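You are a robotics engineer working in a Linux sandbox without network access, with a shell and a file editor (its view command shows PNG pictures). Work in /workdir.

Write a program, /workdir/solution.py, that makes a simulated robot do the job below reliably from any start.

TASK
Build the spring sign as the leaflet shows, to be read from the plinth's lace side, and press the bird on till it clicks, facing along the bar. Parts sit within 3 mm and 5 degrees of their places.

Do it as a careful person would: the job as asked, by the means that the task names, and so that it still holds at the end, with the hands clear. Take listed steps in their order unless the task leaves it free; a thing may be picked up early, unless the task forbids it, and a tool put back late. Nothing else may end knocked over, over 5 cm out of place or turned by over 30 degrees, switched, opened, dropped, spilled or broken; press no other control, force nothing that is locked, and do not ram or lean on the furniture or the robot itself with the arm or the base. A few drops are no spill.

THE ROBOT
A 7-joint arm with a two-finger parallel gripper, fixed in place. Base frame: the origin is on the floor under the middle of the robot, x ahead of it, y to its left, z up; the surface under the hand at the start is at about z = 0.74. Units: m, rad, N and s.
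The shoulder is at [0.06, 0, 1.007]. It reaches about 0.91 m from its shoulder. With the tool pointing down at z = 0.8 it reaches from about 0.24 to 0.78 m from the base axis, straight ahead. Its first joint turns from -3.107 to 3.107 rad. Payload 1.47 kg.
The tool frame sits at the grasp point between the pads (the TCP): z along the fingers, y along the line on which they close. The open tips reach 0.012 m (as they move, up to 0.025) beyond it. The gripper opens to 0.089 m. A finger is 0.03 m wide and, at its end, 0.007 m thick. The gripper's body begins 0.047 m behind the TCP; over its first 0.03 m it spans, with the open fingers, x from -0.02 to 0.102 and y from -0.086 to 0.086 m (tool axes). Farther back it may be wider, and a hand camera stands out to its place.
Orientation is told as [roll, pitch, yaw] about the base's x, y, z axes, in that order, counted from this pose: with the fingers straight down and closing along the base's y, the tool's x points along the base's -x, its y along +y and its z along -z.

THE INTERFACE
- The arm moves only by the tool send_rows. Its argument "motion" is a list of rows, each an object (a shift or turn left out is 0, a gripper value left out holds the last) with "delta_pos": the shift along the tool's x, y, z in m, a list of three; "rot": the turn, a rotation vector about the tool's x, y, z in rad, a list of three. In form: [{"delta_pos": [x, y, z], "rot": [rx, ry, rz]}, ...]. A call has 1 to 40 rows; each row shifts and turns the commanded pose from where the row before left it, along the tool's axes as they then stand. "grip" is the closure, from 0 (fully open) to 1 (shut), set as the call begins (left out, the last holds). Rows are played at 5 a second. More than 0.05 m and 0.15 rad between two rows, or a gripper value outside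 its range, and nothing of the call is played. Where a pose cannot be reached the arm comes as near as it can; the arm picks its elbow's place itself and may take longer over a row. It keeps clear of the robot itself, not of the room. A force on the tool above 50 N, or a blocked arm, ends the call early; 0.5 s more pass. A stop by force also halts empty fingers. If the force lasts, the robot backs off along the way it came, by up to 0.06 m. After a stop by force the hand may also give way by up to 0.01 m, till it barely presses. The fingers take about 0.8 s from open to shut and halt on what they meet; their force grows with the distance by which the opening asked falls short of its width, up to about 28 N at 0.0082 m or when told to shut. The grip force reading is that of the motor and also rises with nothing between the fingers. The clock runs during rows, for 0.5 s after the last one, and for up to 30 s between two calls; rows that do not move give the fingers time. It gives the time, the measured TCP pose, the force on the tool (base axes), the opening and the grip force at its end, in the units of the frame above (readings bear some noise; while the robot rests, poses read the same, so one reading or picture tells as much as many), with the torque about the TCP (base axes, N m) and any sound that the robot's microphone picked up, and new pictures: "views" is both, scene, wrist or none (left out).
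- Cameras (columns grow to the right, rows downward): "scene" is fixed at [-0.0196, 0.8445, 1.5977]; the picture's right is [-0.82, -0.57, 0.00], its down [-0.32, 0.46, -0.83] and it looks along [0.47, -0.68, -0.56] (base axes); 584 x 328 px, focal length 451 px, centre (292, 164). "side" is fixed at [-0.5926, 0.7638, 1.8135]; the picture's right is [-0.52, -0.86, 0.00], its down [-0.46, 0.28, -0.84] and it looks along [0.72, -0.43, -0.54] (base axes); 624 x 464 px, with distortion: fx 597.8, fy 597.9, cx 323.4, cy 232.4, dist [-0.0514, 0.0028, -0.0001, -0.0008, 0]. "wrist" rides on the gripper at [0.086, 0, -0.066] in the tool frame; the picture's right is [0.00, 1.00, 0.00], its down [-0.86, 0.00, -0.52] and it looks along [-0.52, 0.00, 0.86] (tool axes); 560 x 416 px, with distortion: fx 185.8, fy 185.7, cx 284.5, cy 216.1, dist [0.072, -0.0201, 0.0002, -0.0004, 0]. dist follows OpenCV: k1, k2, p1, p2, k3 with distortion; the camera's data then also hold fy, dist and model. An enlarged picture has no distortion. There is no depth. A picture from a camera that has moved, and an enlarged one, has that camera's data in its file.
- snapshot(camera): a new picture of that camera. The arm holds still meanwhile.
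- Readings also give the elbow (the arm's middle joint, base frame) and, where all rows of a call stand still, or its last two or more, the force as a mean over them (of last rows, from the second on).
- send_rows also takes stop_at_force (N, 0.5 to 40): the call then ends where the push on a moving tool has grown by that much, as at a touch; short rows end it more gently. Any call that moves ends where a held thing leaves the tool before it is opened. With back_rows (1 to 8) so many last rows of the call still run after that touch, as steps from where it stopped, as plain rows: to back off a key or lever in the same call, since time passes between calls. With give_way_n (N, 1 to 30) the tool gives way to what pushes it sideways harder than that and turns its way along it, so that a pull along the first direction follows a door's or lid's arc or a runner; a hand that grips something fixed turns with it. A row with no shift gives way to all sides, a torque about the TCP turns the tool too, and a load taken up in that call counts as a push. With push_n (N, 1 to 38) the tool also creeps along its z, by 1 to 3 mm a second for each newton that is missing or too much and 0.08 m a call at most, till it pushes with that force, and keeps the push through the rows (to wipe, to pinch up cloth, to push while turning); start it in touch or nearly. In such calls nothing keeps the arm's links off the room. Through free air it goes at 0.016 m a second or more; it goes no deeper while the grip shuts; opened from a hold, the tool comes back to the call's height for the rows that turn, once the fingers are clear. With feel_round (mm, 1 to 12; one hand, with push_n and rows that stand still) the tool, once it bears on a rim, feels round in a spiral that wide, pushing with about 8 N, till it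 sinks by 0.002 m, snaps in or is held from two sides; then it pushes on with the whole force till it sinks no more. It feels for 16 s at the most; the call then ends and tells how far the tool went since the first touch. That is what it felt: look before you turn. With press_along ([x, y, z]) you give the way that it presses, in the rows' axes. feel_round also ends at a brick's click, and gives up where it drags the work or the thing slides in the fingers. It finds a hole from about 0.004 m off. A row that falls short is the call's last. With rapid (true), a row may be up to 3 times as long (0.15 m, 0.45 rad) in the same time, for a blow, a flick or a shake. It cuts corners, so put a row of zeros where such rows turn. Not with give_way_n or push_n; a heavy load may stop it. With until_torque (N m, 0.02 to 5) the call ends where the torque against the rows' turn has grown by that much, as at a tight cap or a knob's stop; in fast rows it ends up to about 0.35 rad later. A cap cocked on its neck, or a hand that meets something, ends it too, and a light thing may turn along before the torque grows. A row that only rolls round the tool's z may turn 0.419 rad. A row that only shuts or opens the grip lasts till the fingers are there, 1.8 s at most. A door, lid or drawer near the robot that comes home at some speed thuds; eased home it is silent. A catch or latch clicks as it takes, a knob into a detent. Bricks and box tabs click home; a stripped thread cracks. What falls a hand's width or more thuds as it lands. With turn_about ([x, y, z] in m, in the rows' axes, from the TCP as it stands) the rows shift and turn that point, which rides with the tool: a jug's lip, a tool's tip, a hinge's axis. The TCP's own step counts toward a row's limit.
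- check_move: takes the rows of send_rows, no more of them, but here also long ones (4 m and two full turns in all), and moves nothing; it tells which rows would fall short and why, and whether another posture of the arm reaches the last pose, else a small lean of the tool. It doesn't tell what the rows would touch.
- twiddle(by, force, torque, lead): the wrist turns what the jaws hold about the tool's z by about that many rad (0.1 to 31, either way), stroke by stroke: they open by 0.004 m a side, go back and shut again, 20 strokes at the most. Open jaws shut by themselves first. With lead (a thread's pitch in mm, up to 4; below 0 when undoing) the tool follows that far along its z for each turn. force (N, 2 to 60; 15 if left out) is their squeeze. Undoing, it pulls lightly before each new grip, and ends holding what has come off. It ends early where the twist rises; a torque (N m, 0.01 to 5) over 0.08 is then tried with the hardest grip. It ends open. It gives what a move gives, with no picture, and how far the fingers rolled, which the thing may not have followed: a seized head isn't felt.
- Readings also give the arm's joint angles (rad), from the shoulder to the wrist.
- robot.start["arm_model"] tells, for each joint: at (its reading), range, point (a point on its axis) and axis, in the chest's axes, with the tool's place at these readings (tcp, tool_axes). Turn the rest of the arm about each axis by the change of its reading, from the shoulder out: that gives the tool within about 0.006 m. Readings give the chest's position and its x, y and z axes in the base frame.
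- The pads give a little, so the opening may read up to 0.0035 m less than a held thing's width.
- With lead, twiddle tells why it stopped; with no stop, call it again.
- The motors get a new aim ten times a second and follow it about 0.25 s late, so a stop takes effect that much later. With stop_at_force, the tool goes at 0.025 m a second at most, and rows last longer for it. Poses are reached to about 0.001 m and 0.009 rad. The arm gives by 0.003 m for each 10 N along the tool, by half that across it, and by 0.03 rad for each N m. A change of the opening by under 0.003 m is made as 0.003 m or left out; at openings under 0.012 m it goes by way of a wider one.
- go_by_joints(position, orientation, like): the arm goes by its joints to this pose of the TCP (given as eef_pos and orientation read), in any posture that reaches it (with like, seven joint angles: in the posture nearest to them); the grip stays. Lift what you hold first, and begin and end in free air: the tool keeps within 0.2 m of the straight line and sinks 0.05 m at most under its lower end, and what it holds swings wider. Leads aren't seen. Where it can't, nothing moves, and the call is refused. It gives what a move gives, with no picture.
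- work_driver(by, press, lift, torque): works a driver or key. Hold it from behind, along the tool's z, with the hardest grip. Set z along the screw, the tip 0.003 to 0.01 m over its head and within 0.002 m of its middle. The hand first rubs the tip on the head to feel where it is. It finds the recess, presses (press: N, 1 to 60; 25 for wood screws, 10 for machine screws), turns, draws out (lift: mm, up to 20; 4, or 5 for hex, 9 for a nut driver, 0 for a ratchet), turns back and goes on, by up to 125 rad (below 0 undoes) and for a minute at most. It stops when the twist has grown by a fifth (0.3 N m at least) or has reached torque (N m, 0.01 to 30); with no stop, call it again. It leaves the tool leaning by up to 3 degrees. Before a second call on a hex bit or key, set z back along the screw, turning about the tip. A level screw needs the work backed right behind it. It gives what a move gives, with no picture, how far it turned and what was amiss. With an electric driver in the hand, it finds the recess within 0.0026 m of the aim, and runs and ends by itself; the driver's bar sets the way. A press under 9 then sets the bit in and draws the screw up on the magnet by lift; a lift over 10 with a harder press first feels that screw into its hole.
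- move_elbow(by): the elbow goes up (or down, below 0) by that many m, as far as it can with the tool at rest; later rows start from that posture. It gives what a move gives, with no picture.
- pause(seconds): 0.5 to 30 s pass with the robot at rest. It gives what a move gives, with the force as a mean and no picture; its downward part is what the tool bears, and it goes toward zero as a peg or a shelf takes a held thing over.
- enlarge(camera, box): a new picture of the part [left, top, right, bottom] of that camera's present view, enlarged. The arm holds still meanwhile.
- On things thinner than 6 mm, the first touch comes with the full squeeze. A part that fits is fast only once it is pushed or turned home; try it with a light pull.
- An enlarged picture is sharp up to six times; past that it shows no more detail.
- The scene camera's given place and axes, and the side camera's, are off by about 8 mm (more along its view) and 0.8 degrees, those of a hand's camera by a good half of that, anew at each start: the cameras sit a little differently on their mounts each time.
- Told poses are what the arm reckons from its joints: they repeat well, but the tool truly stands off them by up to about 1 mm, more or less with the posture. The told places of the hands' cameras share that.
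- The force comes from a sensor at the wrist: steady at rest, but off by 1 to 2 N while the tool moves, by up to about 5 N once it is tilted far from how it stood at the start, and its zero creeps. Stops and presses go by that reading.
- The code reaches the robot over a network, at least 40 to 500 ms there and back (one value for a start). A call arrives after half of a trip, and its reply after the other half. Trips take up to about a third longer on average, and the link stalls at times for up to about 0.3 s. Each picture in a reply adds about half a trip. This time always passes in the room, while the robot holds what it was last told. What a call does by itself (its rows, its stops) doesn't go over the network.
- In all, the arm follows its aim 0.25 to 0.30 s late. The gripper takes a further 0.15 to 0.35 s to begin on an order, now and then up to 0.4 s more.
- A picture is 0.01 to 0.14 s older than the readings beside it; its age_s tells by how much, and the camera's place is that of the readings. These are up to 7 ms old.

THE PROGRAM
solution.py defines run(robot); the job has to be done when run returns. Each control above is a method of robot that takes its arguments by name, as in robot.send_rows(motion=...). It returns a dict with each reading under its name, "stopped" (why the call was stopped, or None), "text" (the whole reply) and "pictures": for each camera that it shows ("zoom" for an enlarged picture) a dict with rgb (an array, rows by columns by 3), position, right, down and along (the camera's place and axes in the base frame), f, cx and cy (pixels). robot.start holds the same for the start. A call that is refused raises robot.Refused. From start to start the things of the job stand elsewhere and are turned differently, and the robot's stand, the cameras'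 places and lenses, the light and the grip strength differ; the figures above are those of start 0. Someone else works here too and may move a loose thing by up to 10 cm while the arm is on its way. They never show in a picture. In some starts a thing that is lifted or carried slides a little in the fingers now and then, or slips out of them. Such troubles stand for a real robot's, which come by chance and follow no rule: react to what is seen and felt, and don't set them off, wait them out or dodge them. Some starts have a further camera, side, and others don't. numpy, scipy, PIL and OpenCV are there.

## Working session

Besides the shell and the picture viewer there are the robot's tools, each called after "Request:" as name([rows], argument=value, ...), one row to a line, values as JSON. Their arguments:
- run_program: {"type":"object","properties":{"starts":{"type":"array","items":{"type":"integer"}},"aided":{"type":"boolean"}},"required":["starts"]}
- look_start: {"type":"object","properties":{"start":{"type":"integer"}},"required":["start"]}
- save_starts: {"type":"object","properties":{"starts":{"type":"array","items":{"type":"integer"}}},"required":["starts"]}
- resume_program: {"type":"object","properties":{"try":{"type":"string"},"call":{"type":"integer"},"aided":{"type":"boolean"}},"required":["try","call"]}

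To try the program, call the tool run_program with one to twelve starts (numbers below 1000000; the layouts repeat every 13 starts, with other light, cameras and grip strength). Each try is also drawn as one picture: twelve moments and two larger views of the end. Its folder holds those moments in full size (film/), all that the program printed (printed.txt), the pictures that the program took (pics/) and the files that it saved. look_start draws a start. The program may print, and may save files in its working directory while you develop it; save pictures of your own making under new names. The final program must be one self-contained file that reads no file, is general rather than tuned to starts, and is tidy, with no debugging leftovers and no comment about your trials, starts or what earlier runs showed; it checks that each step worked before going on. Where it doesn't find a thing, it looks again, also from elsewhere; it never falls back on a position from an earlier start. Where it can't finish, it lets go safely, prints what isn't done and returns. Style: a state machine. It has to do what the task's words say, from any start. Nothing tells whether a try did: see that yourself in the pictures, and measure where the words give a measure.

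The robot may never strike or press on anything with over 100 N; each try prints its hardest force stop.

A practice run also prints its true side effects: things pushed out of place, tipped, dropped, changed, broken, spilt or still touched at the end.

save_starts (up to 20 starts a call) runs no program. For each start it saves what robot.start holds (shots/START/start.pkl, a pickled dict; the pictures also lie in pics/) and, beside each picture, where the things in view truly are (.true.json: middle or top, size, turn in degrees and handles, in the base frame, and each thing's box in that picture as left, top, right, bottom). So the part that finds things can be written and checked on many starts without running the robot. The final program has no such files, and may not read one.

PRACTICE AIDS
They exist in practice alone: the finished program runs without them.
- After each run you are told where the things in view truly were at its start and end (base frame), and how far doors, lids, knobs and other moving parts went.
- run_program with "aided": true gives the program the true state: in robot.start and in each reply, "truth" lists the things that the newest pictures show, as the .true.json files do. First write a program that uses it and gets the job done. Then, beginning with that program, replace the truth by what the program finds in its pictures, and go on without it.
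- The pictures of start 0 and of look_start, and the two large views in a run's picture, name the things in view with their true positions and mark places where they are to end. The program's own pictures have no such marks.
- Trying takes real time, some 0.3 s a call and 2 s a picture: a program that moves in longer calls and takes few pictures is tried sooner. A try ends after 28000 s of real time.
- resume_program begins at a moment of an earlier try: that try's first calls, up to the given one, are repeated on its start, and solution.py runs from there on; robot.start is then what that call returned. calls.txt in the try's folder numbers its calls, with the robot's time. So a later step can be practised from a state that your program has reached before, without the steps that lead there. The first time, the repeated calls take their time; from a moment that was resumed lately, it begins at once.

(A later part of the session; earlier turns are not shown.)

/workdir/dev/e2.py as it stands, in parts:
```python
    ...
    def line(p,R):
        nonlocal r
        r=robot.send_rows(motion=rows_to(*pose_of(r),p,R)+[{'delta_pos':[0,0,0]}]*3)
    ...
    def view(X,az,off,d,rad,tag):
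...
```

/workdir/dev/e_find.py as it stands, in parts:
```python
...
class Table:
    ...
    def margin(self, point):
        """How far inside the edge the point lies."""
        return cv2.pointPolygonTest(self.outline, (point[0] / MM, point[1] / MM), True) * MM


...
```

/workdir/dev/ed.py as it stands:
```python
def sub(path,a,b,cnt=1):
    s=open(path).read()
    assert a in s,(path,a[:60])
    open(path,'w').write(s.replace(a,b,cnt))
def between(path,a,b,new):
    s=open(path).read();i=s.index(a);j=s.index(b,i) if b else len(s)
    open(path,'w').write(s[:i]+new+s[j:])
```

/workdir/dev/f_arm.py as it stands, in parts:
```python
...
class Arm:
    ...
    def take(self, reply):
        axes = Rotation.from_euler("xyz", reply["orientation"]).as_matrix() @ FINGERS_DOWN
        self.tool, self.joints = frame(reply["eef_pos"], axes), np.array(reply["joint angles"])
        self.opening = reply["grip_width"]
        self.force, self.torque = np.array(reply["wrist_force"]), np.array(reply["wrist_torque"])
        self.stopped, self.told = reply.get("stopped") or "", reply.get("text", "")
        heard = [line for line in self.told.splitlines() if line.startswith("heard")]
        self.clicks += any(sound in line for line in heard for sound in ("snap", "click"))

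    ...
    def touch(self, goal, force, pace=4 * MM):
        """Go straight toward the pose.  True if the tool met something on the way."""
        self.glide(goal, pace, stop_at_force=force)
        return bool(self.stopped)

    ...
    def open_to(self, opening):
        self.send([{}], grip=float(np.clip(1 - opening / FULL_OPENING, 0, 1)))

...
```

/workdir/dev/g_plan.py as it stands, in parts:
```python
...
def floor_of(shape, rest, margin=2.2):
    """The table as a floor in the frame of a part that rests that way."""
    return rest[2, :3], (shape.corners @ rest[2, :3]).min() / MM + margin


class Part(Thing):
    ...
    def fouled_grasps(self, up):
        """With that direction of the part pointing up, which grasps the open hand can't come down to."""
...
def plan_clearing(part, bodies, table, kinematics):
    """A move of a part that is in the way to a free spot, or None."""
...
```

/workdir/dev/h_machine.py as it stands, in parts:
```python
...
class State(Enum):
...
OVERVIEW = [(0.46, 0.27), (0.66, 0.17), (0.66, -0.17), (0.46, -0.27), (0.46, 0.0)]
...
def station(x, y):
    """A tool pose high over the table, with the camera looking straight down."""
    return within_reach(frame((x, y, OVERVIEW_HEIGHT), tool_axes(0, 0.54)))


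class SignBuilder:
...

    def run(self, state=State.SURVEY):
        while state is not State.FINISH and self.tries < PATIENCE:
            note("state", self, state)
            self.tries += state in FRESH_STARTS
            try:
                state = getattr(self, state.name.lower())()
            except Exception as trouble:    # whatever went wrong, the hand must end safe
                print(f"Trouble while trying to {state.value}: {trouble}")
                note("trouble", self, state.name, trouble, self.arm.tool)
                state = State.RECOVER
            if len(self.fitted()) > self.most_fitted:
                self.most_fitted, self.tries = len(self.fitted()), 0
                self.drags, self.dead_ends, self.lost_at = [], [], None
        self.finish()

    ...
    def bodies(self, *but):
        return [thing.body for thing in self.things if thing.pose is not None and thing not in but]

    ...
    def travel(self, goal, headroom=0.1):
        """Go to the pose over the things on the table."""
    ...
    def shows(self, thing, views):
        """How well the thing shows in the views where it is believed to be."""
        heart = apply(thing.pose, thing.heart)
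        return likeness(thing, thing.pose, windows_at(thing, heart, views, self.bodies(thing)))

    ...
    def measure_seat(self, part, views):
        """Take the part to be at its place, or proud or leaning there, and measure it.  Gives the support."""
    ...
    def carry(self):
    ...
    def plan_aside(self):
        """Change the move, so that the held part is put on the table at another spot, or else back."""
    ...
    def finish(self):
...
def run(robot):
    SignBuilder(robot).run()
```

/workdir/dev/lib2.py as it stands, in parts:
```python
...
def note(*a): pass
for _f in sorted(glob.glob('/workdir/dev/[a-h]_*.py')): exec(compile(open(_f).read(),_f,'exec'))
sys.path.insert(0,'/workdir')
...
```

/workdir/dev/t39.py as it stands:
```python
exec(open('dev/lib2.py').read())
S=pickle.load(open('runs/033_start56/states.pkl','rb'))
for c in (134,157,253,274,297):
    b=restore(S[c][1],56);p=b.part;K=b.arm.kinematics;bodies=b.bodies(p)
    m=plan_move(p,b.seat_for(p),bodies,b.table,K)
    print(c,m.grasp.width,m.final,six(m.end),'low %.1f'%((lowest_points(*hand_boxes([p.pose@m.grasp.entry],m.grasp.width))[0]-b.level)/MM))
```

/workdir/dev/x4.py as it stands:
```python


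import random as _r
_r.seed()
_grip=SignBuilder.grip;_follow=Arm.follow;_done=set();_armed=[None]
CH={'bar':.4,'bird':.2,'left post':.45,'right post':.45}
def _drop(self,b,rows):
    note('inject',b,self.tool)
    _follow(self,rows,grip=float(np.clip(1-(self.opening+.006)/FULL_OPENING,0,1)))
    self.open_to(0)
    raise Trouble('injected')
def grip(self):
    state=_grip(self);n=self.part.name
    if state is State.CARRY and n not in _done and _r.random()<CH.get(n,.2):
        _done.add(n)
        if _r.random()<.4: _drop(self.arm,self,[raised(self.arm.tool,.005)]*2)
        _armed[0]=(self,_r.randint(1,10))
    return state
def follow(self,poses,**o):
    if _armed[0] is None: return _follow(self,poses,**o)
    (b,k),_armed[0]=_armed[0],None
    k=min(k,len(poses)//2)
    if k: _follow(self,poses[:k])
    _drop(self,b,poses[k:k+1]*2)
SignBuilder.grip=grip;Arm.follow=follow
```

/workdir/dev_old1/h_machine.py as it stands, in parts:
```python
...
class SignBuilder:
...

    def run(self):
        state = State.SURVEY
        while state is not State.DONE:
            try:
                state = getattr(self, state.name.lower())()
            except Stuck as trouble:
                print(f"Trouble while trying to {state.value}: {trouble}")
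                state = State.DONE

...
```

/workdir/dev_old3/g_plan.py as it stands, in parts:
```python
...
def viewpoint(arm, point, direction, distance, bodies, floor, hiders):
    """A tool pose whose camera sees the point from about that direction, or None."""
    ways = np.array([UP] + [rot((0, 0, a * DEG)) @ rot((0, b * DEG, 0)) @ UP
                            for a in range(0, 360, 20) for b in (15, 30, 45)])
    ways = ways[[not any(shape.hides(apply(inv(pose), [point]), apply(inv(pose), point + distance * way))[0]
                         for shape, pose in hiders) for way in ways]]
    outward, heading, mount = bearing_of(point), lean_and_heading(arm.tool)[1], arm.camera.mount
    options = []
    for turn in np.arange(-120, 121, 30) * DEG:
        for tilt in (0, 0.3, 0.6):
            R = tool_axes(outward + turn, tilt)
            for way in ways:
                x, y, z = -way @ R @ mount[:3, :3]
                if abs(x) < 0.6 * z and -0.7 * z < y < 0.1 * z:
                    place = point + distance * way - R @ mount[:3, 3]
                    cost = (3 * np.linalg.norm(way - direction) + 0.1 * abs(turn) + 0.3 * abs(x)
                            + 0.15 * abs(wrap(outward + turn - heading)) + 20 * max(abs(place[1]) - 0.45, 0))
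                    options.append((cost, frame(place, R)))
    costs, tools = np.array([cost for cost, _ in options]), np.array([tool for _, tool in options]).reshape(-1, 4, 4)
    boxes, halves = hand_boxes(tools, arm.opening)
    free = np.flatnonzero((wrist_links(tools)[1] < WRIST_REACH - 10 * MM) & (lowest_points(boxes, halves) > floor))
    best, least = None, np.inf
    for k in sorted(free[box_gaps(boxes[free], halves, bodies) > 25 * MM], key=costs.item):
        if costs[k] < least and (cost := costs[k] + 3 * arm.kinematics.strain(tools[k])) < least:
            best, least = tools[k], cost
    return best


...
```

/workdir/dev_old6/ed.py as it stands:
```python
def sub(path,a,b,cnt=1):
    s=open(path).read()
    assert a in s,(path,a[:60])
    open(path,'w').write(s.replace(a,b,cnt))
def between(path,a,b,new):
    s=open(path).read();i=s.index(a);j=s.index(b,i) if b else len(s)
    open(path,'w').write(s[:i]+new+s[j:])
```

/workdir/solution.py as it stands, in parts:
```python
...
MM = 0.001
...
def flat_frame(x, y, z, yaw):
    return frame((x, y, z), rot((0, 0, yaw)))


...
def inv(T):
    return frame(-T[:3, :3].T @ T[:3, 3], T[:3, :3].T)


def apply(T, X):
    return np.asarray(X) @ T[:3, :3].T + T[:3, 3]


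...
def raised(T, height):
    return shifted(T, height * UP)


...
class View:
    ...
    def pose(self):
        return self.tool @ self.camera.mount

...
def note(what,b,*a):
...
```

```bash
cd /workdir && cat dev/d_view.py
```

```text
# ---------------------------------------------------------------- pictures

TABLE_LEVEL = 0.74

# Hue from, hue to (degrees) and least saturation of each colour, after white balance.
COLOURS = {"pink": (315, 352, 0.22), "yellow": (39, 62, 0.52), "teal": (162, 198, 0.35),
           "purple": (248, 295, 0.25), "blue": (210, 238, 0.42), "red": (352, 12, 0.45),
           "green": (80, 150, 0.28), "orange": (8, 33, 0.55), "brown": (16, 31, 0.42), "wood": (28, 46, 0.15)}
# The same for pixels so bright that a channel is nearly full.
GLARING = {"pink": (298, 352, 0.14), "yellow": (52, 76, 0.26), "purple": (248, 297, 0.16), "blue": (200, 238, 0.3),
           "red": (352, 14, 0.32), "orange": (8, 36, 0.42)}


class Camera:
    """The wrist camera: where it sits on the tool, its lens and its colour cast."""

    def __init__(self, picture, tool):
        axes = Rotation.from_matrix(np.array([picture[k] for k in ("right", "down", "along")]).T).as_matrix()
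        self.mount = inv(tool) @ frame(picture["position"], axes)
        self.size = np.array(picture["rgb"].shape[1::-1])
        self.K = np.array([[picture["f"], 0, picture["cx"]], [0, picture.get("fy", picture["f"]), picture["cy"]],
                           [0, 0, 1]], float)
        self.dist = np.array(picture.get("dist", np.zeros(5)), float)
        self.gains = np.ones(3, np.float32)

    def pixels(self, tool, X):
        """Where the points show in the plain picture."""
        Y = apply(inv(tool @ self.mount), X)
        Y = np.clip(Y / np.maximum(Y[:, 2:], MM), -1.7, 1.7) * (1, 1, 0) + UP
        return cv2.projectPoints(Y, np.zeros(3), np.zeros(3), self.K, self.dist)[0][:, 0]

    def balance(self, rgb):
        """Take the colour cast from the greyish pixels of a picture."""
        pixels = cv2.blur(rgb, (5, 5)).reshape(-1, 3).astype(np.float32)
        pixels = pixels[(pixels.min(1) > 40) & (pixels.max(1) < 240)]
        tint = pixels / pixels.mean(1, keepdims=True)
        cast = np.ones(3)
        for spread in (0.25, 0.12, 0.06):
            cast = np.median(tint[np.abs(tint - cast).max(1) < spread], 0)
        self.gains = (1 / cast).astype(np.float32)


class View:
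    """An enlarged wrist picture, with the tool's pose and opening at the time."""

    def __init__(self, picture, tool, opening, camera):
        self.raw, self.tool, self.opening, self.camera = picture["rgb"], tool, opening, camera
        self.hand = hand_in_view(opening)
        self.f, self.centre = picture["f"], np.array([picture["cx"], picture["cy"]]) - 0.5
        self.size = np.array(self.raw.shape[1::-1])
        self.masks = {}

    @property
    def pose(self):
        return self.tool @ self.camera.mount

    @cached_property
    def rgb(self):
        return cv2.GaussianBlur(self.raw.astype(np.float32) * self.camera.gains, (0, 0), 0.7)

    @cached_property
    def hsv(self):
        return cv2.cvtColor(self.rgb, cv2.COLOR_RGB2HSV).transpose(2, 0, 1)

    @cached_property
    def clear_of_hand(self):
        return cv2.dilate(self.outline(self.hand.prisms, self.tool), np.ones((3, 3))) == 0

    def mask(self, colour):
        """The pixels of that colour."""
        if colour not in self.masks:
            hue, saturation, value = self.hsv
            if colour == "white":
                ground = np.percentile(value[self.clear_of_hand], 25)
                found = (saturation < 0.18) & (value > min(1.6 * ground, 200))
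            elif colour == "pale":    # white, or a narrow stripe that is paler than what lies beside it
                width = 2 * int(11 * MM / self.pixel_size(self.on_level(self.size / 2, TABLE_LEVEL)[0])) + 3
                beside = cv2.morphologyEx(value, cv2.MORPH_OPEN, np.ones((width, width)))
                found = self.mask("white") | (saturation < 0.2) & (value > 1.3 * beside + 5)
            else:
                found = np.zeros(hue.shape, bool)
                for ranges, brightness in ((COLOURS, 30), (GLARING, 210)):
                    first, last, least = ranges.get(colour, COLOURS[colour])
                    found |= ((hue - first) % 360 <= (last - first) % 360) & (saturation > least) & (value > brightness)
            self.masks[colour] = found & self.clear_of_hand
        return self.masks[colour]

    def flatten(self, Y):
        return Y[..., :2] / np.maximum(Y[..., 2:], 5 * MM) * self.f + self.centre

    def project(self, X):
        return self.flatten(apply(inv(self.pose), X))

    def on_level(self, U, z):
        """Where the rays through the pixels meet the level z."""
        pose, U = self.pose, np.atleast_2d(U)
        rays = np.c_[(U - self.centre) / self.f, np.ones(len(U))] @ pose[:3, :3].T
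        return pose[:3, 3] + rays * (z - pose[2, 3]) / np.minimum(rays[:, 2:], -0.01)

    def pixel_size(self, point):
        return max(apply(inv(self.pose), point)[2], 5 * MM) / self.f

    def within(self, U, margin=0):
        return ((U >= margin) & (U <= self.size - 1 - margin)).all(-1)

    def sample(self, image, U):
        U = np.float32(U).reshape(len(U), -1, 2)
        return cv2.remap(image, U[..., 0], U[..., 1], cv2.INTER_LINEAR, borderMode=cv2.BORDER_REPLICATE)

    def hidden(self, X, others):
        """Which points the hand or the other things (shape and pose) hide."""
        eye, hit = self.pose[:3, 3], np.zeros(len(X), bool)
        for shape, pose in [(self.hand, self.tool), *others]:
            back = inv(pose)
            hit |= shape.hides(apply(back, X), apply(back, eye))
        return hit

    def covered(self, bodies):
        """The pixels that the things (shape and pose) cover."""
        sheet = np.zeros(self.size[::-1], np.uint8)
        for shape, pose in bodies:
            sheet |= self.outline(shape.hull.prisms, pose)
        return cv2.dilate(sheet, np.ones((3, 3))) > 0

    def outline(self, prisms, pose):
        """The pixels that the prisms cover at that pose."""
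        sheet = np.zeros(self.size[::-1], np.uint8)
        T = inv(self.pose) @ pose
        eye = inv(T)[:3, 3]
        for prism in prisms:
            walls = np.int32(self.flatten(apply(T, prism.walls)).clip(-9000, 9000) * 8)
            cap = 3 if (eye - prism.box[:3, 3]) @ prism.axes[:3, 2] > 0 else 0
            cv2.fillPoly(sheet, np.split(walls[:, cap].copy(), prism.splits), 1, shift=3)
            for wall in walls[((eye - prism.walls[:, 0]) * prism.normals).sum(1) > 0]:
                cv2.fillConvexPoly(sheet, wall, 1, shift=3)
        return sheet


# ---------------------------------------------------------------- fitting a shape to the edges in pictures

ON_TABLE = np.array([10 * MM, 10 * MM, 0.05 * MM, 0.001, 0.001, 0.2])
ANYHOW = np.array([10 * MM] * 3 + [0.2] * 3)
SLID = np.array([0.15 * MM, 0.2 * MM, 4 * MM, 0.002, 0.002, 0.002])
HANGING = np.array([0.15 * MM, 0.2 * MM, 4 * MM, 0.005, 0.05, 0.005])
SHOVED = np.array([3 * MM, 0.2 * MM, 4 * MM, 0.005, 0.05, 0.005])
MOUNT_DOUBT = np.array([8 * MM] * 3 + [0.015] * 3)
POSTURE_DOUBT = np.array([0.2 * MM] * 3 + [0.0006] * 3)


def match_edges(view, shape, pose, reach, others):
    """For the shape's visible edge points, the nearest strong edge of the picture across them."""
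    X, tangent, outline = shape.edges_seen(apply(inv(pose), view.pose[:3, 3]))
    U = view.project(apply(pose, X))
    along = view.project(apply(pose, X + 0.1 * MM * tangent)) - U
    pixel = view.pixel_size(apply(pose, shape.middle))
    keep = view.within(U, 4) & (np.linalg.norm(along, axis=1) > 0.01 * MM / pixel)
    keep[keep] = ~view.hidden(apply(pose, X[keep]), others)
    X, U, along, outline = X[keep], U[keep], unit(along[keep]), outline[keep]
    across = along[:, ::-1] * (1, -1)
    if not len(X):
        return X, U, across, outline, np.zeros(0)
    width = max(reach / pixel, 2.0)
    s = np.arange(-np.ceil(width) - 1, np.ceil(width) + 1.1, 0.5)
    line = U[:, None] + s[:, None] * across[:, None]
    profile = sum(view.sample(view.rgb, line + k * along[:, None]) for k in (-1.5, 0, 1.5)) / 3
    step = np.linalg.norm(profile[:, 2:] - profile[:, :-2], axis=2)
    peaks = step[:, 1:-1] * (step[:, 1:-1] >= step[:, 2:]) * (step[:, 1:-1] > step[:, :-2])
    i, j = np.arange(len(U)), (np.sqrt(peaks) * np.exp(-0.5 * (s[2:-2] / width) ** 2)).argmax(1)
    a, b, c = step[i, j], step[i, j + 1], step[i, j + 2]
    offset = s[j + 2] + 0.25 * np.clip((a - c) / (a - 2 * b + c - 1e-9), -1, 1)
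    return X, U + offset[:, None] * across, across, outline, np.clip((peaks[i, j] - 3) / 9, 0, 1)


def fit(shape, pose, views, doubt, reaches=(3, 2, 1, 0.6), others=(), pivot=None, mount_doubt=None, matches=None):
    """Move the shape onto the pictures' edges.  Gives its pose, and the share of its edges that were met.

    doubt is how far it may move along and about the pivot's axes (else the base's, at its middle);
    reaches (mm) is how far each round searches.  With mount_doubt the camera's mount is corrected as well.
    Edges that are matched already serve for the first round.
    """
    camera, mount = views[0].camera, views[0].camera.mount
    pivot = frame(apply(pose, shape.middle)) if pivot is None else pivot
    local = inv(pivot) @ pose
    spread = np.r_[doubt, np.full(6, 1e-9) if mount_doubt is None else mount_doubt,
                   np.tile(POSTURE_DOUBT * (1 if len(views) > 1 else 1e-6), len(views))]
    x, size = np.zeros(len(spread)), np.repeat([1, shape.radius / 2], 3)
    free = (doubt * size > 0.2 * (doubt * size).max()) / size
    for later, reach in enumerate(reaches):
        if later or matches is None:
            matches = [match_edges(view, shape, pose, reach * MM, others) for view in views]
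        for _ in range(4):
            H, b = np.diag(spread ** -2.0), x / spread ** 2
            met, sought = np.eye(6), np.eye(6)
            for k, (view, (X, U, across, outline, strength)) in enumerate(zip(views, matches)):
                if len(X) < 8:
                    continue
                eye = view.pose @ nudge(x[12 + 6 * k:18 + 6 * k])
                W = apply(pose, X)
                Y = apply(inv(eye), W)
                pixel = Y[:, 2] / view.f
                miss = ((view.flatten(Y) - U) * across).sum(1) * pixel
                g = np.c_[across, -(across * Y[:, :2]).sum(1) / Y[:, 2]]
                gp = g @ eye[:3, :3].T @ pivot[:3, :3]
                J = np.zeros((len(X), len(x)))
                J[:, :6] = np.c_[gp, np.cross(apply(inv(pivot), W) - x[:3], gp)]
                J[:, 6:12] = J[:, 12 + 6 * k:18 + 6 * k] = -np.c_[g, np.cross(Y, g)]
                scale = np.maximum(reach * MM / 3, 0.5 * pixel)
                weight = strength * np.where(outline, 1, 0.5) / (1 + (miss / scale) ** 2)
                weight /= (0.1 * MM + 0.3 * pixel) ** 2 * max(1, len(X) / 100)
                H += J.T @ (J * weight[:, None])
                b += J.T @ (miss * weight)
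                good = np.minimum(2 * strength, 1) * (np.abs(miss) < np.maximum(0.5 * MM, pixel))
                pull = J[:, :6] * free * np.where(outline, 1, 0.55)[:, None]
                met += pull.T @ (pull * good[:, None])
                sought += pull.T @ pull
            x -= np.linalg.solve(H, b)
            pose = pivot @ nudge(x[:6]) @ local
            camera.mount = mount if mount_doubt is None else mount @ nudge(x[6:12])
    worst = np.linalg.eigvals(np.linalg.solve(sought, met)).real.min()
    return pose, (worst + (np.trace(met) - 6) / max(np.trace(sought) - 6, 15)) / 2 * (np.trace(sought) > 11)


def fit_from(shape, poses, views, doubt, enough=0.93, **more):
    """The best fit out of several first guesses."""
    best = None, -1.0
    for pose in poses:
        trial = fit(shape, pose, views, doubt, **more)
        if trial[1] > best[1] + 0.01:
            best = trial
        if best[1] > enough:
            break
    return best
```

```bash
cd /workdir && cat dev/e_find.py
```

```text
# ---------------------------------------------------------------- finding things

class Thing:
    """Something on the table: its shape, the ways it can rest, and where it was last seen."""

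    def __init__(self, name, shape, colours, rests=(np.eye(4),), likenesses=(np.eye(4),), heart=None):
        self.name, self.shape, self.rests = name, shape, rests
        self.likenesses = likenesses    # turns that leave it looking the same
        self.painted = {c: [p for p in shape.prisms if p.colour == c] for c in colours}
        painted = [p.box[:3, 3] for prisms in self.painted.values() for p in prisms]
        self.heart = np.mean(painted or [shape.middle], 0) if heart is None else np.array(heart)
        self.pose, self.fitted = None, False

    @property
    def body(self):
        return self.shape, self.pose

    def spread(self, axis):
        """How far it stands out from that axis through its heart."""
        return np.linalg.norm(np.cross(self.shape.corners - self.heart, axis), axis=1).max()

    def resting(self, rest, yaw, spot, level):
        """Its pose at rest on the level, with its heart over the spot."""
        pose = turned(z=yaw) @ rest
        return shifted(pose, np.r_[spot[:2] - apply(pose, self.heart)[:2], level - self.shape.lowest(pose)])


class Window(View):
    """A small square out of a view, round a point, with the pixels of some colours marked."""

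    SIZE = 110

    def __init__(self, view, point, radius, colours, others):
        middle = view.project(point)
        stretch = np.sqrt(1 + ((middle - view.centre) ** 2).sum() / view.f ** 2)
        scale = self.SIZE / 2 * view.pixel_size(point) / (radius * stretch)
        corner = self.SIZE / 2 - scale * middle
        cx, cy = corner + scale * view.centre + 0.5
        blank = np.zeros((self.SIZE, self.SIZE, 3), np.uint8)
        super().__init__({"rgb": blank, "f": view.f * scale, "cx": cx, "cy": cy}, view.tool, view.opening, view.camera)

        def cut(mask):
            return cv2.warpAffine(np.float32(mask), np.c_[scale * np.eye(2), corner], (self.SIZE, self.SIZE)) > 0.5

        self.usable = cut(view.clear_of_hand)
        self.masks = {colour: cut(view.mask(colour)) for colour in colours}
        self.untaken = self.usable & ~self.covered(others)
        self.trust = np.where(self.untaken, 1.0, 0.4) * self.usable
        self.ring = np.ones((2 * int(np.clip(7 * MM / self.pixel_size(point), 2, 7)) + 1,) * 2, np.uint8)


def likeness(thing, pose, windows):
    """How well the thing's outline at that pose matches the coloured pixels, from 0 to 1."""
    hit = miss = 0.0
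    for window in windows:
        for colour, prisms in thing.painted.items():
            inside, mask = window.outline(prisms, pose), window.mask(colour)
            around = cv2.dilate(inside, window.ring) > inside
            hit += window.trust[(inside > 0) & mask].sum()
            miss += window.trust[(inside > 0) & ~mask].sum() + np.count_nonzero(around & mask & window.untaken)
    return hit / (hit + miss + 30)


def centred(thing, pose, windows):
    """The pose, shifted so that its outline's centre falls on that of the coloured pixels."""
    prisms, shifts = sum(thing.painted.values(), []), []
    for window in windows:
        inside = window.outline(prisms, pose)
        near = cv2.dilate(inside, window.ring, iterations=3) > 0
        mask = np.any([window.mask(colour) for colour in thing.painted], 0)
        a, b = (cv2.moments(np.uint8(m & window.untaken), True) for m in (inside > 0, mask & near))
        if min(a["m00"], b["m00"]) > 20:
            ends = window.on_level([(m["m10"] / m["m00"], m["m01"] / m["m00"]) for m in (a, b)],
                                   apply(pose, thing.heart)[2])
            shifts.append(ends[1] - ends[0])
    return shifted(pose, np.median(shifts, 0)) if shifts else pose


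def climb(thing, pose, windows, steps, on_level):
    """Shift and turn the pose, in ever smaller steps, for as long as its likeness grows."""
    axes, best = pose[:3, :3] if on_level else np.eye(3), likeness(thing, pose, windows)
    moves = [np.r_[axis, 0, 0, 0] for axis in axes[:3 - on_level]]
    moves += [np.r_[0, 0, 0, axis / thing.spread(axis)] for axis in axes[2 * on_level:]]
    for step in steps:
        for _ in range(12):
            before = best
            for move in moves:
                for sign in (1, -1):
                    trial = pose @ frame(thing.heart) @ nudge(sign * step * move) @ frame(-thing.heart)
                    score = likeness(thing, trial, windows)
                    if score > best:
                        best, pose = score, trial
                        break
            if best == before:
                break
    return pose


class Table:
    """The table top: its level, and its outline as the largest grey patch of each view."""

    def __init__(self, views, level):
        self.level, points = level, []
        for view in views:
            grey = (view.hsv[1] < 0.2) & ~view.mask("white") & view.clear_of_hand
            grey = cv2.morphologyEx(np.uint8(grey), cv2.MORPH_OPEN, np.ones((7, 7)))
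            patches = cv2.findContours(grey, cv2.RETR_EXTERNAL, cv2.CHAIN_APPROX_SIMPLE)[0]
            points.append(view.on_level(max(patches, key=cv2.contourArea)[:, 0], level)[:, :2])
        self.outline = cv2.convexHull(np.float32(np.vstack(points) / MM))

    def margin(self, point):
        """How far inside the edge the point lies."""
        return cv2.pointPolygonTest(self.outline, (point[0] / MM, point[1] / MM), True) * MM


def seeds(thing, heights, views, others, table, hope):
    """The likeliest points for the thing's heart at those heights, from the blobs of its colours."""
    least = 0.25 * min(np.prod(np.sort(2 * p.half)[:2]) for p in sum(thing.painted.values(), []))
    masks, points = [], []
    for view in views:
        mask = np.uint8(np.any([view.mask(colour) for colour in thing.painted], 0) & ~view.covered(others))
        _, labels, stats, centres = cv2.connectedComponentsWithStats(cv2.morphologyEx(mask, cv2.MORPH_CLOSE, np.ones((3, 3))))
        areas = stats[:, 4] * np.array([view.pixel_size(point) for point in view.on_level(centres, heights[0])]) ** 2
        on_table = np.array([table.margin(point) > -10 * MM for point in view.on_level(centres, table.level)])
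        likely = on_table & (areas < 8 * thing.shape.radius ** 2)
        masks.append(mask & likely[labels])
        points += [point for height in heights for point in view.on_level(centres, height)[likely & (areas > least)]
                   if table.margin(point) > 0 and np.hypot(*point[:2]) < 1.05]

    def backing(point):
        total = 0.0
        for view, mask in zip(views, masks):
            (u, v), r = view.project(point), 0.3 * thing.shape.radius / view.pixel_size(point)
            patch = mask[max(int(v - r), 0):max(int(v + r) + 1, 0), max(int(u - r), 0):max(int(u + r) + 1, 0)]
            in_sight = view.within(np.array([u, v])) and view.clear_of_hand[int(v), int(u)]
            total += np.sqrt(patch.sum()) / (2 * r + 1) if in_sight else 0.2
        return total * hope(point)

    chosen = []
    for point in sorted(points, key=backing, reverse=True):
        if all(np.linalg.norm(point - other) > 0.4 * thing.shape.radius for other in chosen):
            chosen.append(point)
    return chosen[:4]


def windows_at(thing, point, views, others):
    return [Window(view, point, 1.25 * thing.shape.radius + 12 * MM, thing.painted, others)
            for view in views if view.within(view.project(point), -0.6 * thing.shape.radius / view.pixel_size(point))]


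def best_first(entries):
    return sorted(entries, key=lambda entry: -entry[0])


def turned_round(thing, up, place, windows, table):
    """With that direction of the thing up, the poses that match better than their neighbours in yaw."""
    count = max(24, int(2 * np.pi * thing.spread(up) / (18 * MM)))
    poses = [centred(thing, place(2 * np.pi * k / count), windows) for k in range(count)]
    scores = np.array([likeness(thing, pose, windows) for pose in poses])
    peaks = np.flatnonzero((scores >= np.roll(scores, 1)) & (scores >= np.roll(scores, -1)))
    return [(scores[k], poses[k], windows) for k in peaks if table.margin(apply(poses[k], thing.shape.middle)) > -20 * MM]


def guesses_at_rest(thing, views, others, table, hope):
    """Rough poses of the thing on the bare table, as (score, pose, windows)."""
    for rest in thing.rests:
        height = apply(thing.resting(rest, 0, np.zeros(2), table.level), thing.heart)[2]
        for seed in seeds(thing, [height], views, others, table, hope):
            yield from turned_round(thing, rest[2, :3], lambda yaw: thing.resting(rest, yaw, seed, table.level),
                                    windows_at(thing, seed, views, others), table)


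def guesses_tumbled(thing, views, others, table, hope):
    """Rough poses of a thing that may lean or lie on something else, as (score, pose, windows)."""
    others = [(shape, pose) for shape, pose in others if shape is not PLINTH]
    long_axis = np.eye(3)[np.argmax(thing.shape.hi - thing.shape.lo)]
    lying = turned(y=np.arcsin(long_axis[2]))
    steps = max(3, round(thing.shape.radius / (20 * MM)))
    for seed in seeds(thing, table.level + np.arange(8, 130, 6) * MM, views, others, table, hope):
        windows = windows_at(thing, seed, views, others)
        for pitch in np.linspace(-90, 90, 2 * steps + 1):
            for roll in range(0, 1 if abs(pitch) == 90 or thing.shape is POST else 360, 45):
                tilt = turned(y=pitch * DEG) @ turned(x=roll * DEG) @ lying @ frame(-thing.heart)
                if -15 * MM < seed[2] + thing.shape.lowest(tilt) - table.level < 110 * MM:
                    yield from turned_round(thing, tilt[2, :3], lambda yaw: flat_frame(*seed, yaw) @ tilt, windows, table)


def by_its_peg(pose, views, others, level):
    """The bar's pose, or the same rolled half round, whichever has the peg where the views show wood."""
    def wood(trial):
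        X, seen = apply(trial, np.outer((39, 41, 43), UP) * MM), [0.3] * 3
        for view in views:
            shown = view.within(view.project(X)) & ~view.hidden(X, [(BEAM, trial), *others])
            seen += [view.mask("wood")[v, u] for u, v in np.int32(view.project(X)[shown].round())]
        return np.mean(seen) - (BAR.lowest(trial) < level - 5 * MM)

    return max(pose, pose @ frame(BEAM.hi[2] * UP) @ turned(x=np.pi), key=wood)


def search(thing, views, others, table, guess=None, hope=lambda point: 1.0):
    """The poses that explain the pictures, as (score, pose, support), the best first.

    The guess is tried too.  hope tells how likely the thing is at a point, from 0 to 1.
    """
    step = max(0.7 * MM, thing.shape.radius / 80)

    def judged(poses, on_level):
        pose, support = fit_from(thing.shape, poses, views, ON_TABLE if on_level else ANYHOW, 0.75, others=others,
                                 reaches=step / MM * np.array([4, 3, 2, 1.2]))
        if thing.shape is BAR:
            pose = by_its_peg(pose, views, others, table.level)
        heart, height = apply(pose, thing.heart), thing.shape.lowest(pose) - table.level
        afloat = height > 10 * MM and gap_to(thing.shape, pose, others) > 10 * MM
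        if afloat or height < -5 * MM or all(view.hidden(heart[None], others)[0] for view in views):
            return 0.0, pose, 0.0
        score = support * likeness(thing, pose, windows_at(thing, heart, views, others)) * hope(heart)
        return score * (1 if on_level else 0.88), pose, support

    def ranked(rough, on_level):
        rough = [(score * hope(apply(pose, thing.heart)), pose, windows) for score, pose, windows in rough]
        starts = [climb(thing, pose, windows, step * np.array([4, 2, 1] if on_level else [8, 4, 2, 1]), on_level)
                  for _, pose, windows in best_first(rough)[:6 if on_level else 12]]
        found = best_first(judged([pose], on_level) for pose in starts + [guess] * (guess is not None))
        if found and thing.shape in (BAR, POST):
            stride = 8 * MM * X_AXIS if thing.shape is BAR else 4 * MM * UP
            found.append(judged([found[0][1] @ frame(k * stride) for k in sorted(range(-12, 13), key=abs)], on_level))
            del found[0]
        return best_first(found)

    found = ranked(guesses_at_rest(thing, views, others, table, hope), True)
    if len(thing.rests) > 1 and (not found or found[0][2] < 0.8):
        found += ranked(guesses_tumbled(thing, views, others, table, hope), False)
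    return best_first(found)


def fit_held(thing, held, views, others):
    """A held thing's pose, and its support.  The further it has moved in the fingers, the clearer that must show."""
    tool, pose = views[0].tool, views[0].tool @ held
    up = unit(tool[2, :3] * (1, 0, 1))
    pad = tool @ frame((tip_of(views[0].opening) - 15 * MM) * UP, np.c_[np.cross(Y_AXIS, up), Y_AXIS, up])
    swings = sorted(np.arange(-6, 7) * 3 * MM / max(thing.shape.radius, 40 * MM), key=abs)

    def better(best, margin, doubt, drops=(0,), swings=(0,), sides=(0,)):
        guesses = [pad @ nudge(np.array([side * MM, 0, -drop * MM, 0, swing, 0])) @ inv(pad) @ pose
                   for side, swing, drop in product(sides, swings, drops)]
        trial = fit_from(thing.shape, guesses, views, doubt, reaches=(1.5, 1.2, 0.8, 0.6), pivot=pad, others=others)
        return trial if trial[1] > best[1] + margin else best

    best = better(better((pose, 0.0), 0, SLID), 0, HANGING)
    if best[1] < 0.92:
        best = better(best, 0.04, HANGING, (2, -2, *range(4, 19, 2)))
    if best[1] < 0.82:
        best = better(best, 0.08, HANGING, range(-3, 25, 3), swings)
    if best[1] < 0.78:
        best = better(best, 0.12, SHOVED, range(-3, 25, 3), swings, (4, -4))
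    return best


def same_pose(thing, a, b, distance, angle):
    for turn in thing.likenesses:
        gap = apart(a @ frame(thing.heart), b @ turn @ frame(thing.heart))
        if gap[0] < distance and gap[1] < angle:
            return True
    return False


def find_plinth(views, level):
    """The plinth's score and pose, by matching its pattern of slots to each view laid flat."""
    cell, origin = 3 * MM, np.array([0.15, -0.7])
    grid = np.stack(np.meshgrid(np.arange(300), np.arange(467)), -1) * cell + origin
    points = np.c_[grid.reshape(-1, 2), np.full(grid.size // 2, level + PLINTH_TOP)]
    pattern = np.full((141, 141), 0.35, np.float32)
    for k, loop in enumerate(PLINTH.prisms[0].loops):
        cv2.fillPoly(pattern, [np.int32((loop / cell + 70) * 8)], float(k == 0), shift=3)
    pattern, found = cv2.GaussianBlur(pattern[56:85, 8:133], (0, 0), 0.8), []
    for view in views:
        U = view.project(points).reshape(grid.shape)
        flat, matches = view.sample(np.log(view.rgb.mean(2) + 10), U), []
        flat[~view.within(U)] = np.median(flat)
        for yaw in range(-180, 0, 2):
            spin = cv2.getRotationMatrix2D((150, 233), yaw, 1) + [[0, 0, 100], [0, 0, 17]]
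            spun = cv2.warpAffine(flat, spin, (500, 500), borderValue=float(np.median(flat[::9, ::9])))
            _, score, _, corner = cv2.minMaxLoc(cv2.matchTemplate(spun, pattern, cv2.TM_CCOEFF_NORMED))
            x, y = cv2.invertAffineTransform(spin) @ (corner[0] + 62, corner[1] + 14, 1) * cell + origin
            matches.append((score, flat_frame(x, y, level, yaw * DEG)))
        score, pose = best_first(matches)[0]
        pose, support = fit(PLINTH, pose, [view], ON_TABLE, (6, 4, 3, 2))
        found.append((score * support, pose))
    return best_first(found)[0]


def fit_mount(pose, views):
    """Correct the camera's mount till all views agree on the plinth.  Gives the plinth's pose and support."""
    shifts = sorted(product(range(-30, 31, 10), range(-30, 31, 10), [0]), key=np.linalg.norm)
    guesses, matches = [shifted(pose, np.multiply(shift, MM)) for shift in shifts], []
    for view in views:
        own, support = fit_from(PLINTH, guesses, [view], MOUNT_DOUBT, 0.85, reaches=(6, 4, 2.5, 1.5, 1))
        matches.append([column[:None if support > 0.7 else 0] for column in match_edges(view, PLINTH, own, MM, ())])
    return fit(PLINTH, pose, views, ON_TABLE * (1, 1, 20, 1, 1, 1), (30, 3, 2, 1, 0.6),
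               mount_doubt=MOUNT_DOUBT, matches=matches)


def lace_share(pose, views):
    """How much of the plinth's face at -y is lace, in the views that face it; None if none does."""
    X = apply(pose, np.array([(x, -33, z) for x in range(-165, 166, 3) for z in range(6, 28, 3)]) * MM)
    shares = []
    for view in views:
        U = view.project(X)
        if unit(apply(inv(pose), view.pose[:3, 3]))[1] < -0.3 and view.within(U).mean() > 0.7:
            hue, saturation, _ = view.sample(view.hsv.transpose(1, 2, 0), U[view.within(U)])[:, 0].T
            shares.append(np.mean((hue > 160) & (hue < 205) & (saturation > 0.15)))
    return max(shares, default=None)
```

```bash
cd /workdir && python3 - <<'E'
exec(open('dev/ed.py').read())
h='dev/h_machine.py';f='dev/f_arm.py'
between(h,"    def finish(self):","        missing = [",'''    def finish(self):
        arm = self.arm
        if self.held is not None:
            with suppress(Exception):
                self.plan_aside()
                self.carry()
            with suppress(Exception):
                arm.touch(raised(arm.tool, self.level - arm.tool[2, 3]), 3)
            self.held = None
            with suppress(Exception):
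                arm.open_to(self.move.grasp.opening)
        with suppress(Exception):
            self.travel(station(*OVERVIEW[-1]), 0.15)
''')
E
sed -n '/def finish/,$p' dev/h_machine.py
cat > mkfinal.py <<'E'
import glob,re,ast
src=''.join(open(f).read() for f in sorted(glob.glob('/workdir/dev/[a-h]_*.py')))
src=''.join(l for l in src.splitlines(True) if not re.match(r'\s*note\(.*\)\s*$',l))
def sub(a,b):
    global src
    assert src.count(a)==1,a
    src=src.replace(a,b)
sub("    def run(self, state=State.SURVEY):\n","    def run(self):\n        state = State.SURVEY\n")
sub('''        self.stopped, self.told = reply.get("stopped") or "", reply.get("text", "")
        heard = [line for line in self.told.splitlines() if line.startswith("heard")]''','''        self.stopped = reply.get("stopped") or ""
        heard = [line for line in reply.get("text", "").splitlines() if line.startswith("heard")]''')
ast.parse(src);assert 'note(' not in src
open('/workdir/solution.py','w').write(src)
print(len(src.splitlines()),'lines')
E
python3 mkfinal.py; python3 -m pyflakes solution.py 2>&1 | head; awk 'length>120{print FILENAME":"FNR": "$0}' dev/[a-h]_*.py | grep -v 'note('
python3 - <<'E'
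import re,ast,collections
s=open('/workdir/solution.py').read()
t=ast.parse(s)
names=collections.Counter(re.findall(r'[A-Za-z_]\w*',s))
print('used once:',[n.name for n in ast.walk(t) if isinstance(n,(ast.FunctionDef,ast.ClassDef)) and names[n.name]==1 and names[n.name.upper()]==0])
print('vars once:',sorted({n.id for n in ast.walk(t) if isinstance(n,ast.Name) and isinstance(n.ctx,ast.Store) and names[n.id]==1}|{n.attr for n in ast.walk(t) if isinstance(n,ast.Attribute) and isinstance(n.ctx,ast.Store) and names[n.attr]==1}))
for fn in ast.walk(t):
    if isinstance(fn,ast.FunctionDef):
        st={n.id for n in ast.walk(fn) if isinstance(n,ast.Name) and isinstance(n.ctx,ast.Store)}|{a.arg for a in fn.args.args}
        ld={n.id for n in ast.walk(fn) if isinstance(n,ast.Name) and isinstance(n.ctx,ast.Load)}
        if st-ld-{'_','self'}: print(fn.name,st-ld-{'_','self'})
import pickle,glob
print({tuple(pickle.load(open(f,'rb'))['chest position']) for f in glob.glob('/workdir/shots/*/start.pkl')})
E
```

```text
    def finish(self):
        arm = self.arm
        if self.held is not None:
            with suppress(Exception):
                self.plan_aside()
                self.carry()
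            with suppress(Exception):
                arm.touch(raised(arm.tool, self.level - arm.tool[2, 3]), 3)
            self.held = None
            with suppress(Exception):
                arm.open_to(self.move.grasp.opening)
        with suppress(Exception):
            self.travel(station(*OVERVIEW[-1]), 0.15)
        missing = [part.name for part in self.parts if not part.fitted]
        print("Not done: " + ", ".join(missing) + "." if missing else "The sign is built.")


def run(robot):
    SignBuilder(robot).run()
2208 lines
python3.13: No module named pyflakes
dev/e_find.py:122:         _, labels, stats, centres = cv2.connectedComponentsWithStats(cv2.morphologyEx(mask, cv2.MORPH_CLOSE, np.ones((3, 3))))
dev/e_find.py:161:     return [(scores[k], poses[k], windows) for k in peaks if table.margin(apply(poses[k], thing.shape.middle)) > -20 * MM]
dev/e_find.py:185:                     yield from turned_round(thing, tilt[2, :3], lambda yaw: flat_frame(*seed, yaw) @ tilt, windows, table)
dev/f_arm.py:183:             self.glide(shifted(self.tool, shift / strokes), 5 * MM, push_n=force, press_along=(-self.tool[2, :3]).tolist())
dev/g_plan.py:91:                     place, seen = point + distance * way - R @ mount[:3, 3], (corners - distance * way) @ R @ mount[:3, :3]
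dev/g_plan.py:200:     standing, back, face, right, left = (floor_of(shape, rest, margin) for rest, margin in zip(rests, (2.2, 2.2, 2.2, 4.5, 4.5)))
dev/g_plan.py:215:         grasps += pinches(Y_AXIS, 12, figure, sign * np.arange(45, 136, 15), [(side[0], side[1] + 15)], 0.25, cost=0.7, gap=6)
dev/g_plan.py:218:         grasps += pinches(X_AXIS, 44, base, sign * np.arange(60, 181, 15), [(flat[0], flat[1] + 4)], 0.2, cost=0.9, gap=6)
dev/g_plan.py:229:     grasps += pinches(Y_AXIS, 12, top, range(30, 71, 5), lying, 0.08, lambda angle, side: 0.01 * angle + 0.6 * (side < 0), 0.3)
dev/g_plan.py:232:         grasps += pinches(Y_AXIS, 12, patch(X_AXIS, 0, 0, low, low + 16), range(60, 121, 15), lying, 0.08, cost=0.8, gap=4)
dev/g_plan.py:243:         grasps += pinches(Y_AXIS, 22, patch(X_AXIS, -10, 10, low, 35), (-15, 0, 15), cost=cost + 0.3 * (gap < 6), gap=gap,
dev/g_plan.py:308:             tools, squares = ((np.array(poses[first:first + 12])[:, None] @ T).reshape(-1, 4, 4) for T in (held, square))
dev/g_plan.py:311:     costs[np.array([part.fouled_grasps(tuple(pose[2, :3].round(1))) for pose in poses], bool).reshape(costs.shape)] = np.inf
dev/g_plan.py:405:     leans = [np.zeros(3)] + [tilt * rot((0, 0, a * DEG)) @ X_AXIS for tilt in (0.2, 0.4, 0.6, 0.85) for a in range(0, 360, 30)]
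dev/h_machine.py:35: AIMS = 1.3 * MM * np.array([(0, 0), (0, 0), (1, 0), (-1, 0), (0, 1), (0, -1), (1.5, 1.5), (-1.5, -1.5), (1.5, -1.5), (-1.5, 1.5)])
dev/h_machine.py:150:         """Whether the part is straight and fully home.  Slots and holes leave no play, so there the sides count less."""
dev/h_machine.py:174:         """An enlarged picture of the shape from about that direction, past the hiders; None if there is no such view."""
dev/h_machine.py:209:             if self.shows(thing, views) > 0.3 and self.measure_seat(thing, views) > 0.7 and self.shows(thing, views) > 0.45:
dev/h_machine.py:276:         guesses += [root @ turned(x * DEG, y * DEG) @ inv(root) @ place for x, y in product((0, 2.3, -2.3), repeat=2)][1:]
dev/h_machine.py:417:             move = gaps[k] < FAR_APART and plan_clearing(loose[k], self.bodies(loose[k]), self.table, self.arm.kinematics)
used once: []
vars once: []
{(0.0001, 0.0, 1.0071), (-0.0001, -0.0, 1.007), (-0.0, -0.0001, 1.007), (-0.0002, 0.0001, 1.0071), (0.0002, 0.0002, 1.0069), (0.0, -0.0, 1.0068), (-0.0002, 0.0002, 1.0069), (0.0002, -0.0, 1.0072), (0.0001, 0.0, 1.0069), (0.0, 0.0, 1.0071), (0.0, 0.0001, 1.0071), (-0.0, 0.0, 1.0069), (0.0, 0.0001, 1.0068), (0.0001, -0.0002, 1.0071), (-0.0, 0.0, 1.0072), (0.0001, 0.0002, 1.0071), (-0.0001, 0.0002, 1.0072), (0.0, 0.0001, 1.007)}
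```

```bash
cd /workdir && python3 - <<'E'
exec(open('dev/ed.py').read())
e='dev/e_find.py';f='dev/f_arm.py';g='dev/g_plan.py';h='dev/h_machine.py'
sub(e,"        _, labels, stats, centres = cv2.connectedComponentsWithStats(cv2.morphologyEx(mask, cv2.MORPH_CLOSE, np.ones((3, 3))))\n",
"        blobs = cv2.morphologyEx(mask, cv2.MORPH_CLOSE, np.ones((3, 3)))\n        _, labels, stats, centres = cv2.connectedComponentsWithStats(blobs)\n")
sub(e,"for k in peaks if table.margin(apply(poses[k], thing.shape.middle)) > -20 * MM]","for k in peaks\n            if table.margin(apply(poses[k], thing.shape.middle)) > -20 * MM]")
sub(e,"lambda yaw: flat_frame(*seed, yaw) @ tilt, windows, table)","lambda yaw: flat_frame(*seed, yaw) @ tilt,\n                                            windows, table)")
sub(f,"5 * MM, push_n=force, press_along=(-self.tool[2, :3]).tolist())","5 * MM, push_n=force,\n                       press_along=(-self.tool[2, :3]).tolist())")
sub(g,"                    place, seen = point + distance * way - R @ mount[:3, 3], (corners - distance * way) @ R @ mount[:3, :3]\n",
"                    place = point + distance * way - R @ mount[:3, 3]\n                    seen = (corners - distance * way) @ R @ mount[:3, :3]\n")
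sub(g,"    standing, back, face, right, left = (floor_of(shape, rest, margin) for rest, margin in zip(rests, (2.2, 2.2, 2.2, 4.5, 4.5)))\n",
"    standing, back, face = (floor_of(shape, rest) for rest in rests[:3])\n    right, left = (floor_of(shape, rest, 4.5) for rest in rests[3:])\n")
sub(g,"[(side[0], side[1] + 15)], 0.25, cost=0.7, gap=6)","[(side[0], side[1] + 15)], 0.25,\n                          cost=0.7, gap=6)")
sub(g,"[(flat[0], flat[1] + 4)], 0.2, cost=0.9, gap=6)","[(flat[0], flat[1] + 4)], 0.2,\n                          cost=0.9, gap=6)")
sub(g,"lying, 0.08, lambda angle, side: 0.01 * angle + 0.6 * (side < 0), 0.3)","lying, 0.08, cost=0.3,\n                      final=lambda angle, side: 0.01 * angle + 0.6 * (side < 0))")
sub(g,"range(60, 121, 15), lying, 0.08, cost=0.8, gap=4)","range(60, 121, 15), lying, 0.08,\n                          cost=0.8, gap=4)")
sub(g,"(-15, 0, 15), cost=cost + 0.3 * (gap < 6), gap=gap,\n                          final=","(-15, 0, 15), gap=gap,\n                          cost=cost + 0.3 * (gap < 6), final=")
sub(g,"            tools, squares = ((np.array(poses[first:first + 12])[:, None] @ T).reshape(-1, 4, 4) for T in (held, square))\n",
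"            batch = np.array(poses[first:first + 12])[:, None]\n            tools, squares = ((batch @ T).reshape(-1, 4, 4) for T in (held, square))\n")
sub(g,"    costs[np.array([part.fouled_grasps(tuple(pose[2, :3].round(1))) for pose in poses], bool).reshape(costs.shape)] = np.inf\n",
"    fouled = [part.fouled_grasps(tuple(pose[2, :3].round(1))) for pose in poses]\n    costs[np.array(fouled, bool).reshape(costs.shape)] = np.inf\n")
sub(g,"for tilt in (0.2, 0.4, 0.6, 0.85) for a in range(0, 360, 30)]","for tilt in (0.2, 0.4, 0.6, 0.85)\n                             for a in range(0, 360, 30)]")
sub(h,"(0, 1), (0, -1), (1.5, 1.5),","(0, 1), (0, -1),\n                            (1.5, 1.5),")
sub(h,"Whether the part is straight and fully home.  Slots and holes leave no play, so there the sides count less.","Whether the part is straight and fully home.  In a slot or hole, which has no play, the sides count less.")
sub(h,"An enlarged picture of the shape from about that direction, past the hiders; None if there is no such view.","An enlarged picture of the shape from about that direction, past the hiders; None if there is none.")
sub(h,"            if self.shows(thing, views) > 0.3 and self.measure_seat(thing, views) > 0.7 and self.shows(thing, views) > 0.45:\n",
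"            if (self.shows(thing, views) > 0.3 and self.measure_seat(thing, views) > 0.7\n                    and self.shows(thing, views) > 0.45):\n")
sub(h,"@ inv(root) @ place for x, y in product((0, 2.3, -2.3), repeat=2)][1:]","@ inv(root) @ place\n                    for x, y in product((0, 2.3, -2.3), repeat=2) if x or y]")
sub(h,"plan_clearing(loose[k], self.bodies(loose[k]), self.table, self.arm.kinematics)","plan_clearing(loose[k], self.bodies(loose[k]), self.table,\n                                                         self.arm.kinematics)")
E
python3 mkfinal.py; awk 'length>120{print FILENAME":"FNR": "$0}' solution.py; python3 dev/t39.py; ./build.sh dev/x4.py
```

```text
2225 lines
134 0.012 False (480.0 -160.0 739.5 | 0.0 0.0 60.0) low 2.7
157 0.012 False (460.0 -220.0 739.5 | 0.0 0.0 30.0) low 2.8
253 0.012 False (420.0 -300.0 739.5 | 0.0 0.0 30.0) low 3.0
274 0.012 False (420.0 -300.0 739.5 | 0.0 0.0 30.0) low 2.9
297 0.012 False (420.0 -300.0 739.5 | 0.0 0.0 30.0) low 3.4
```

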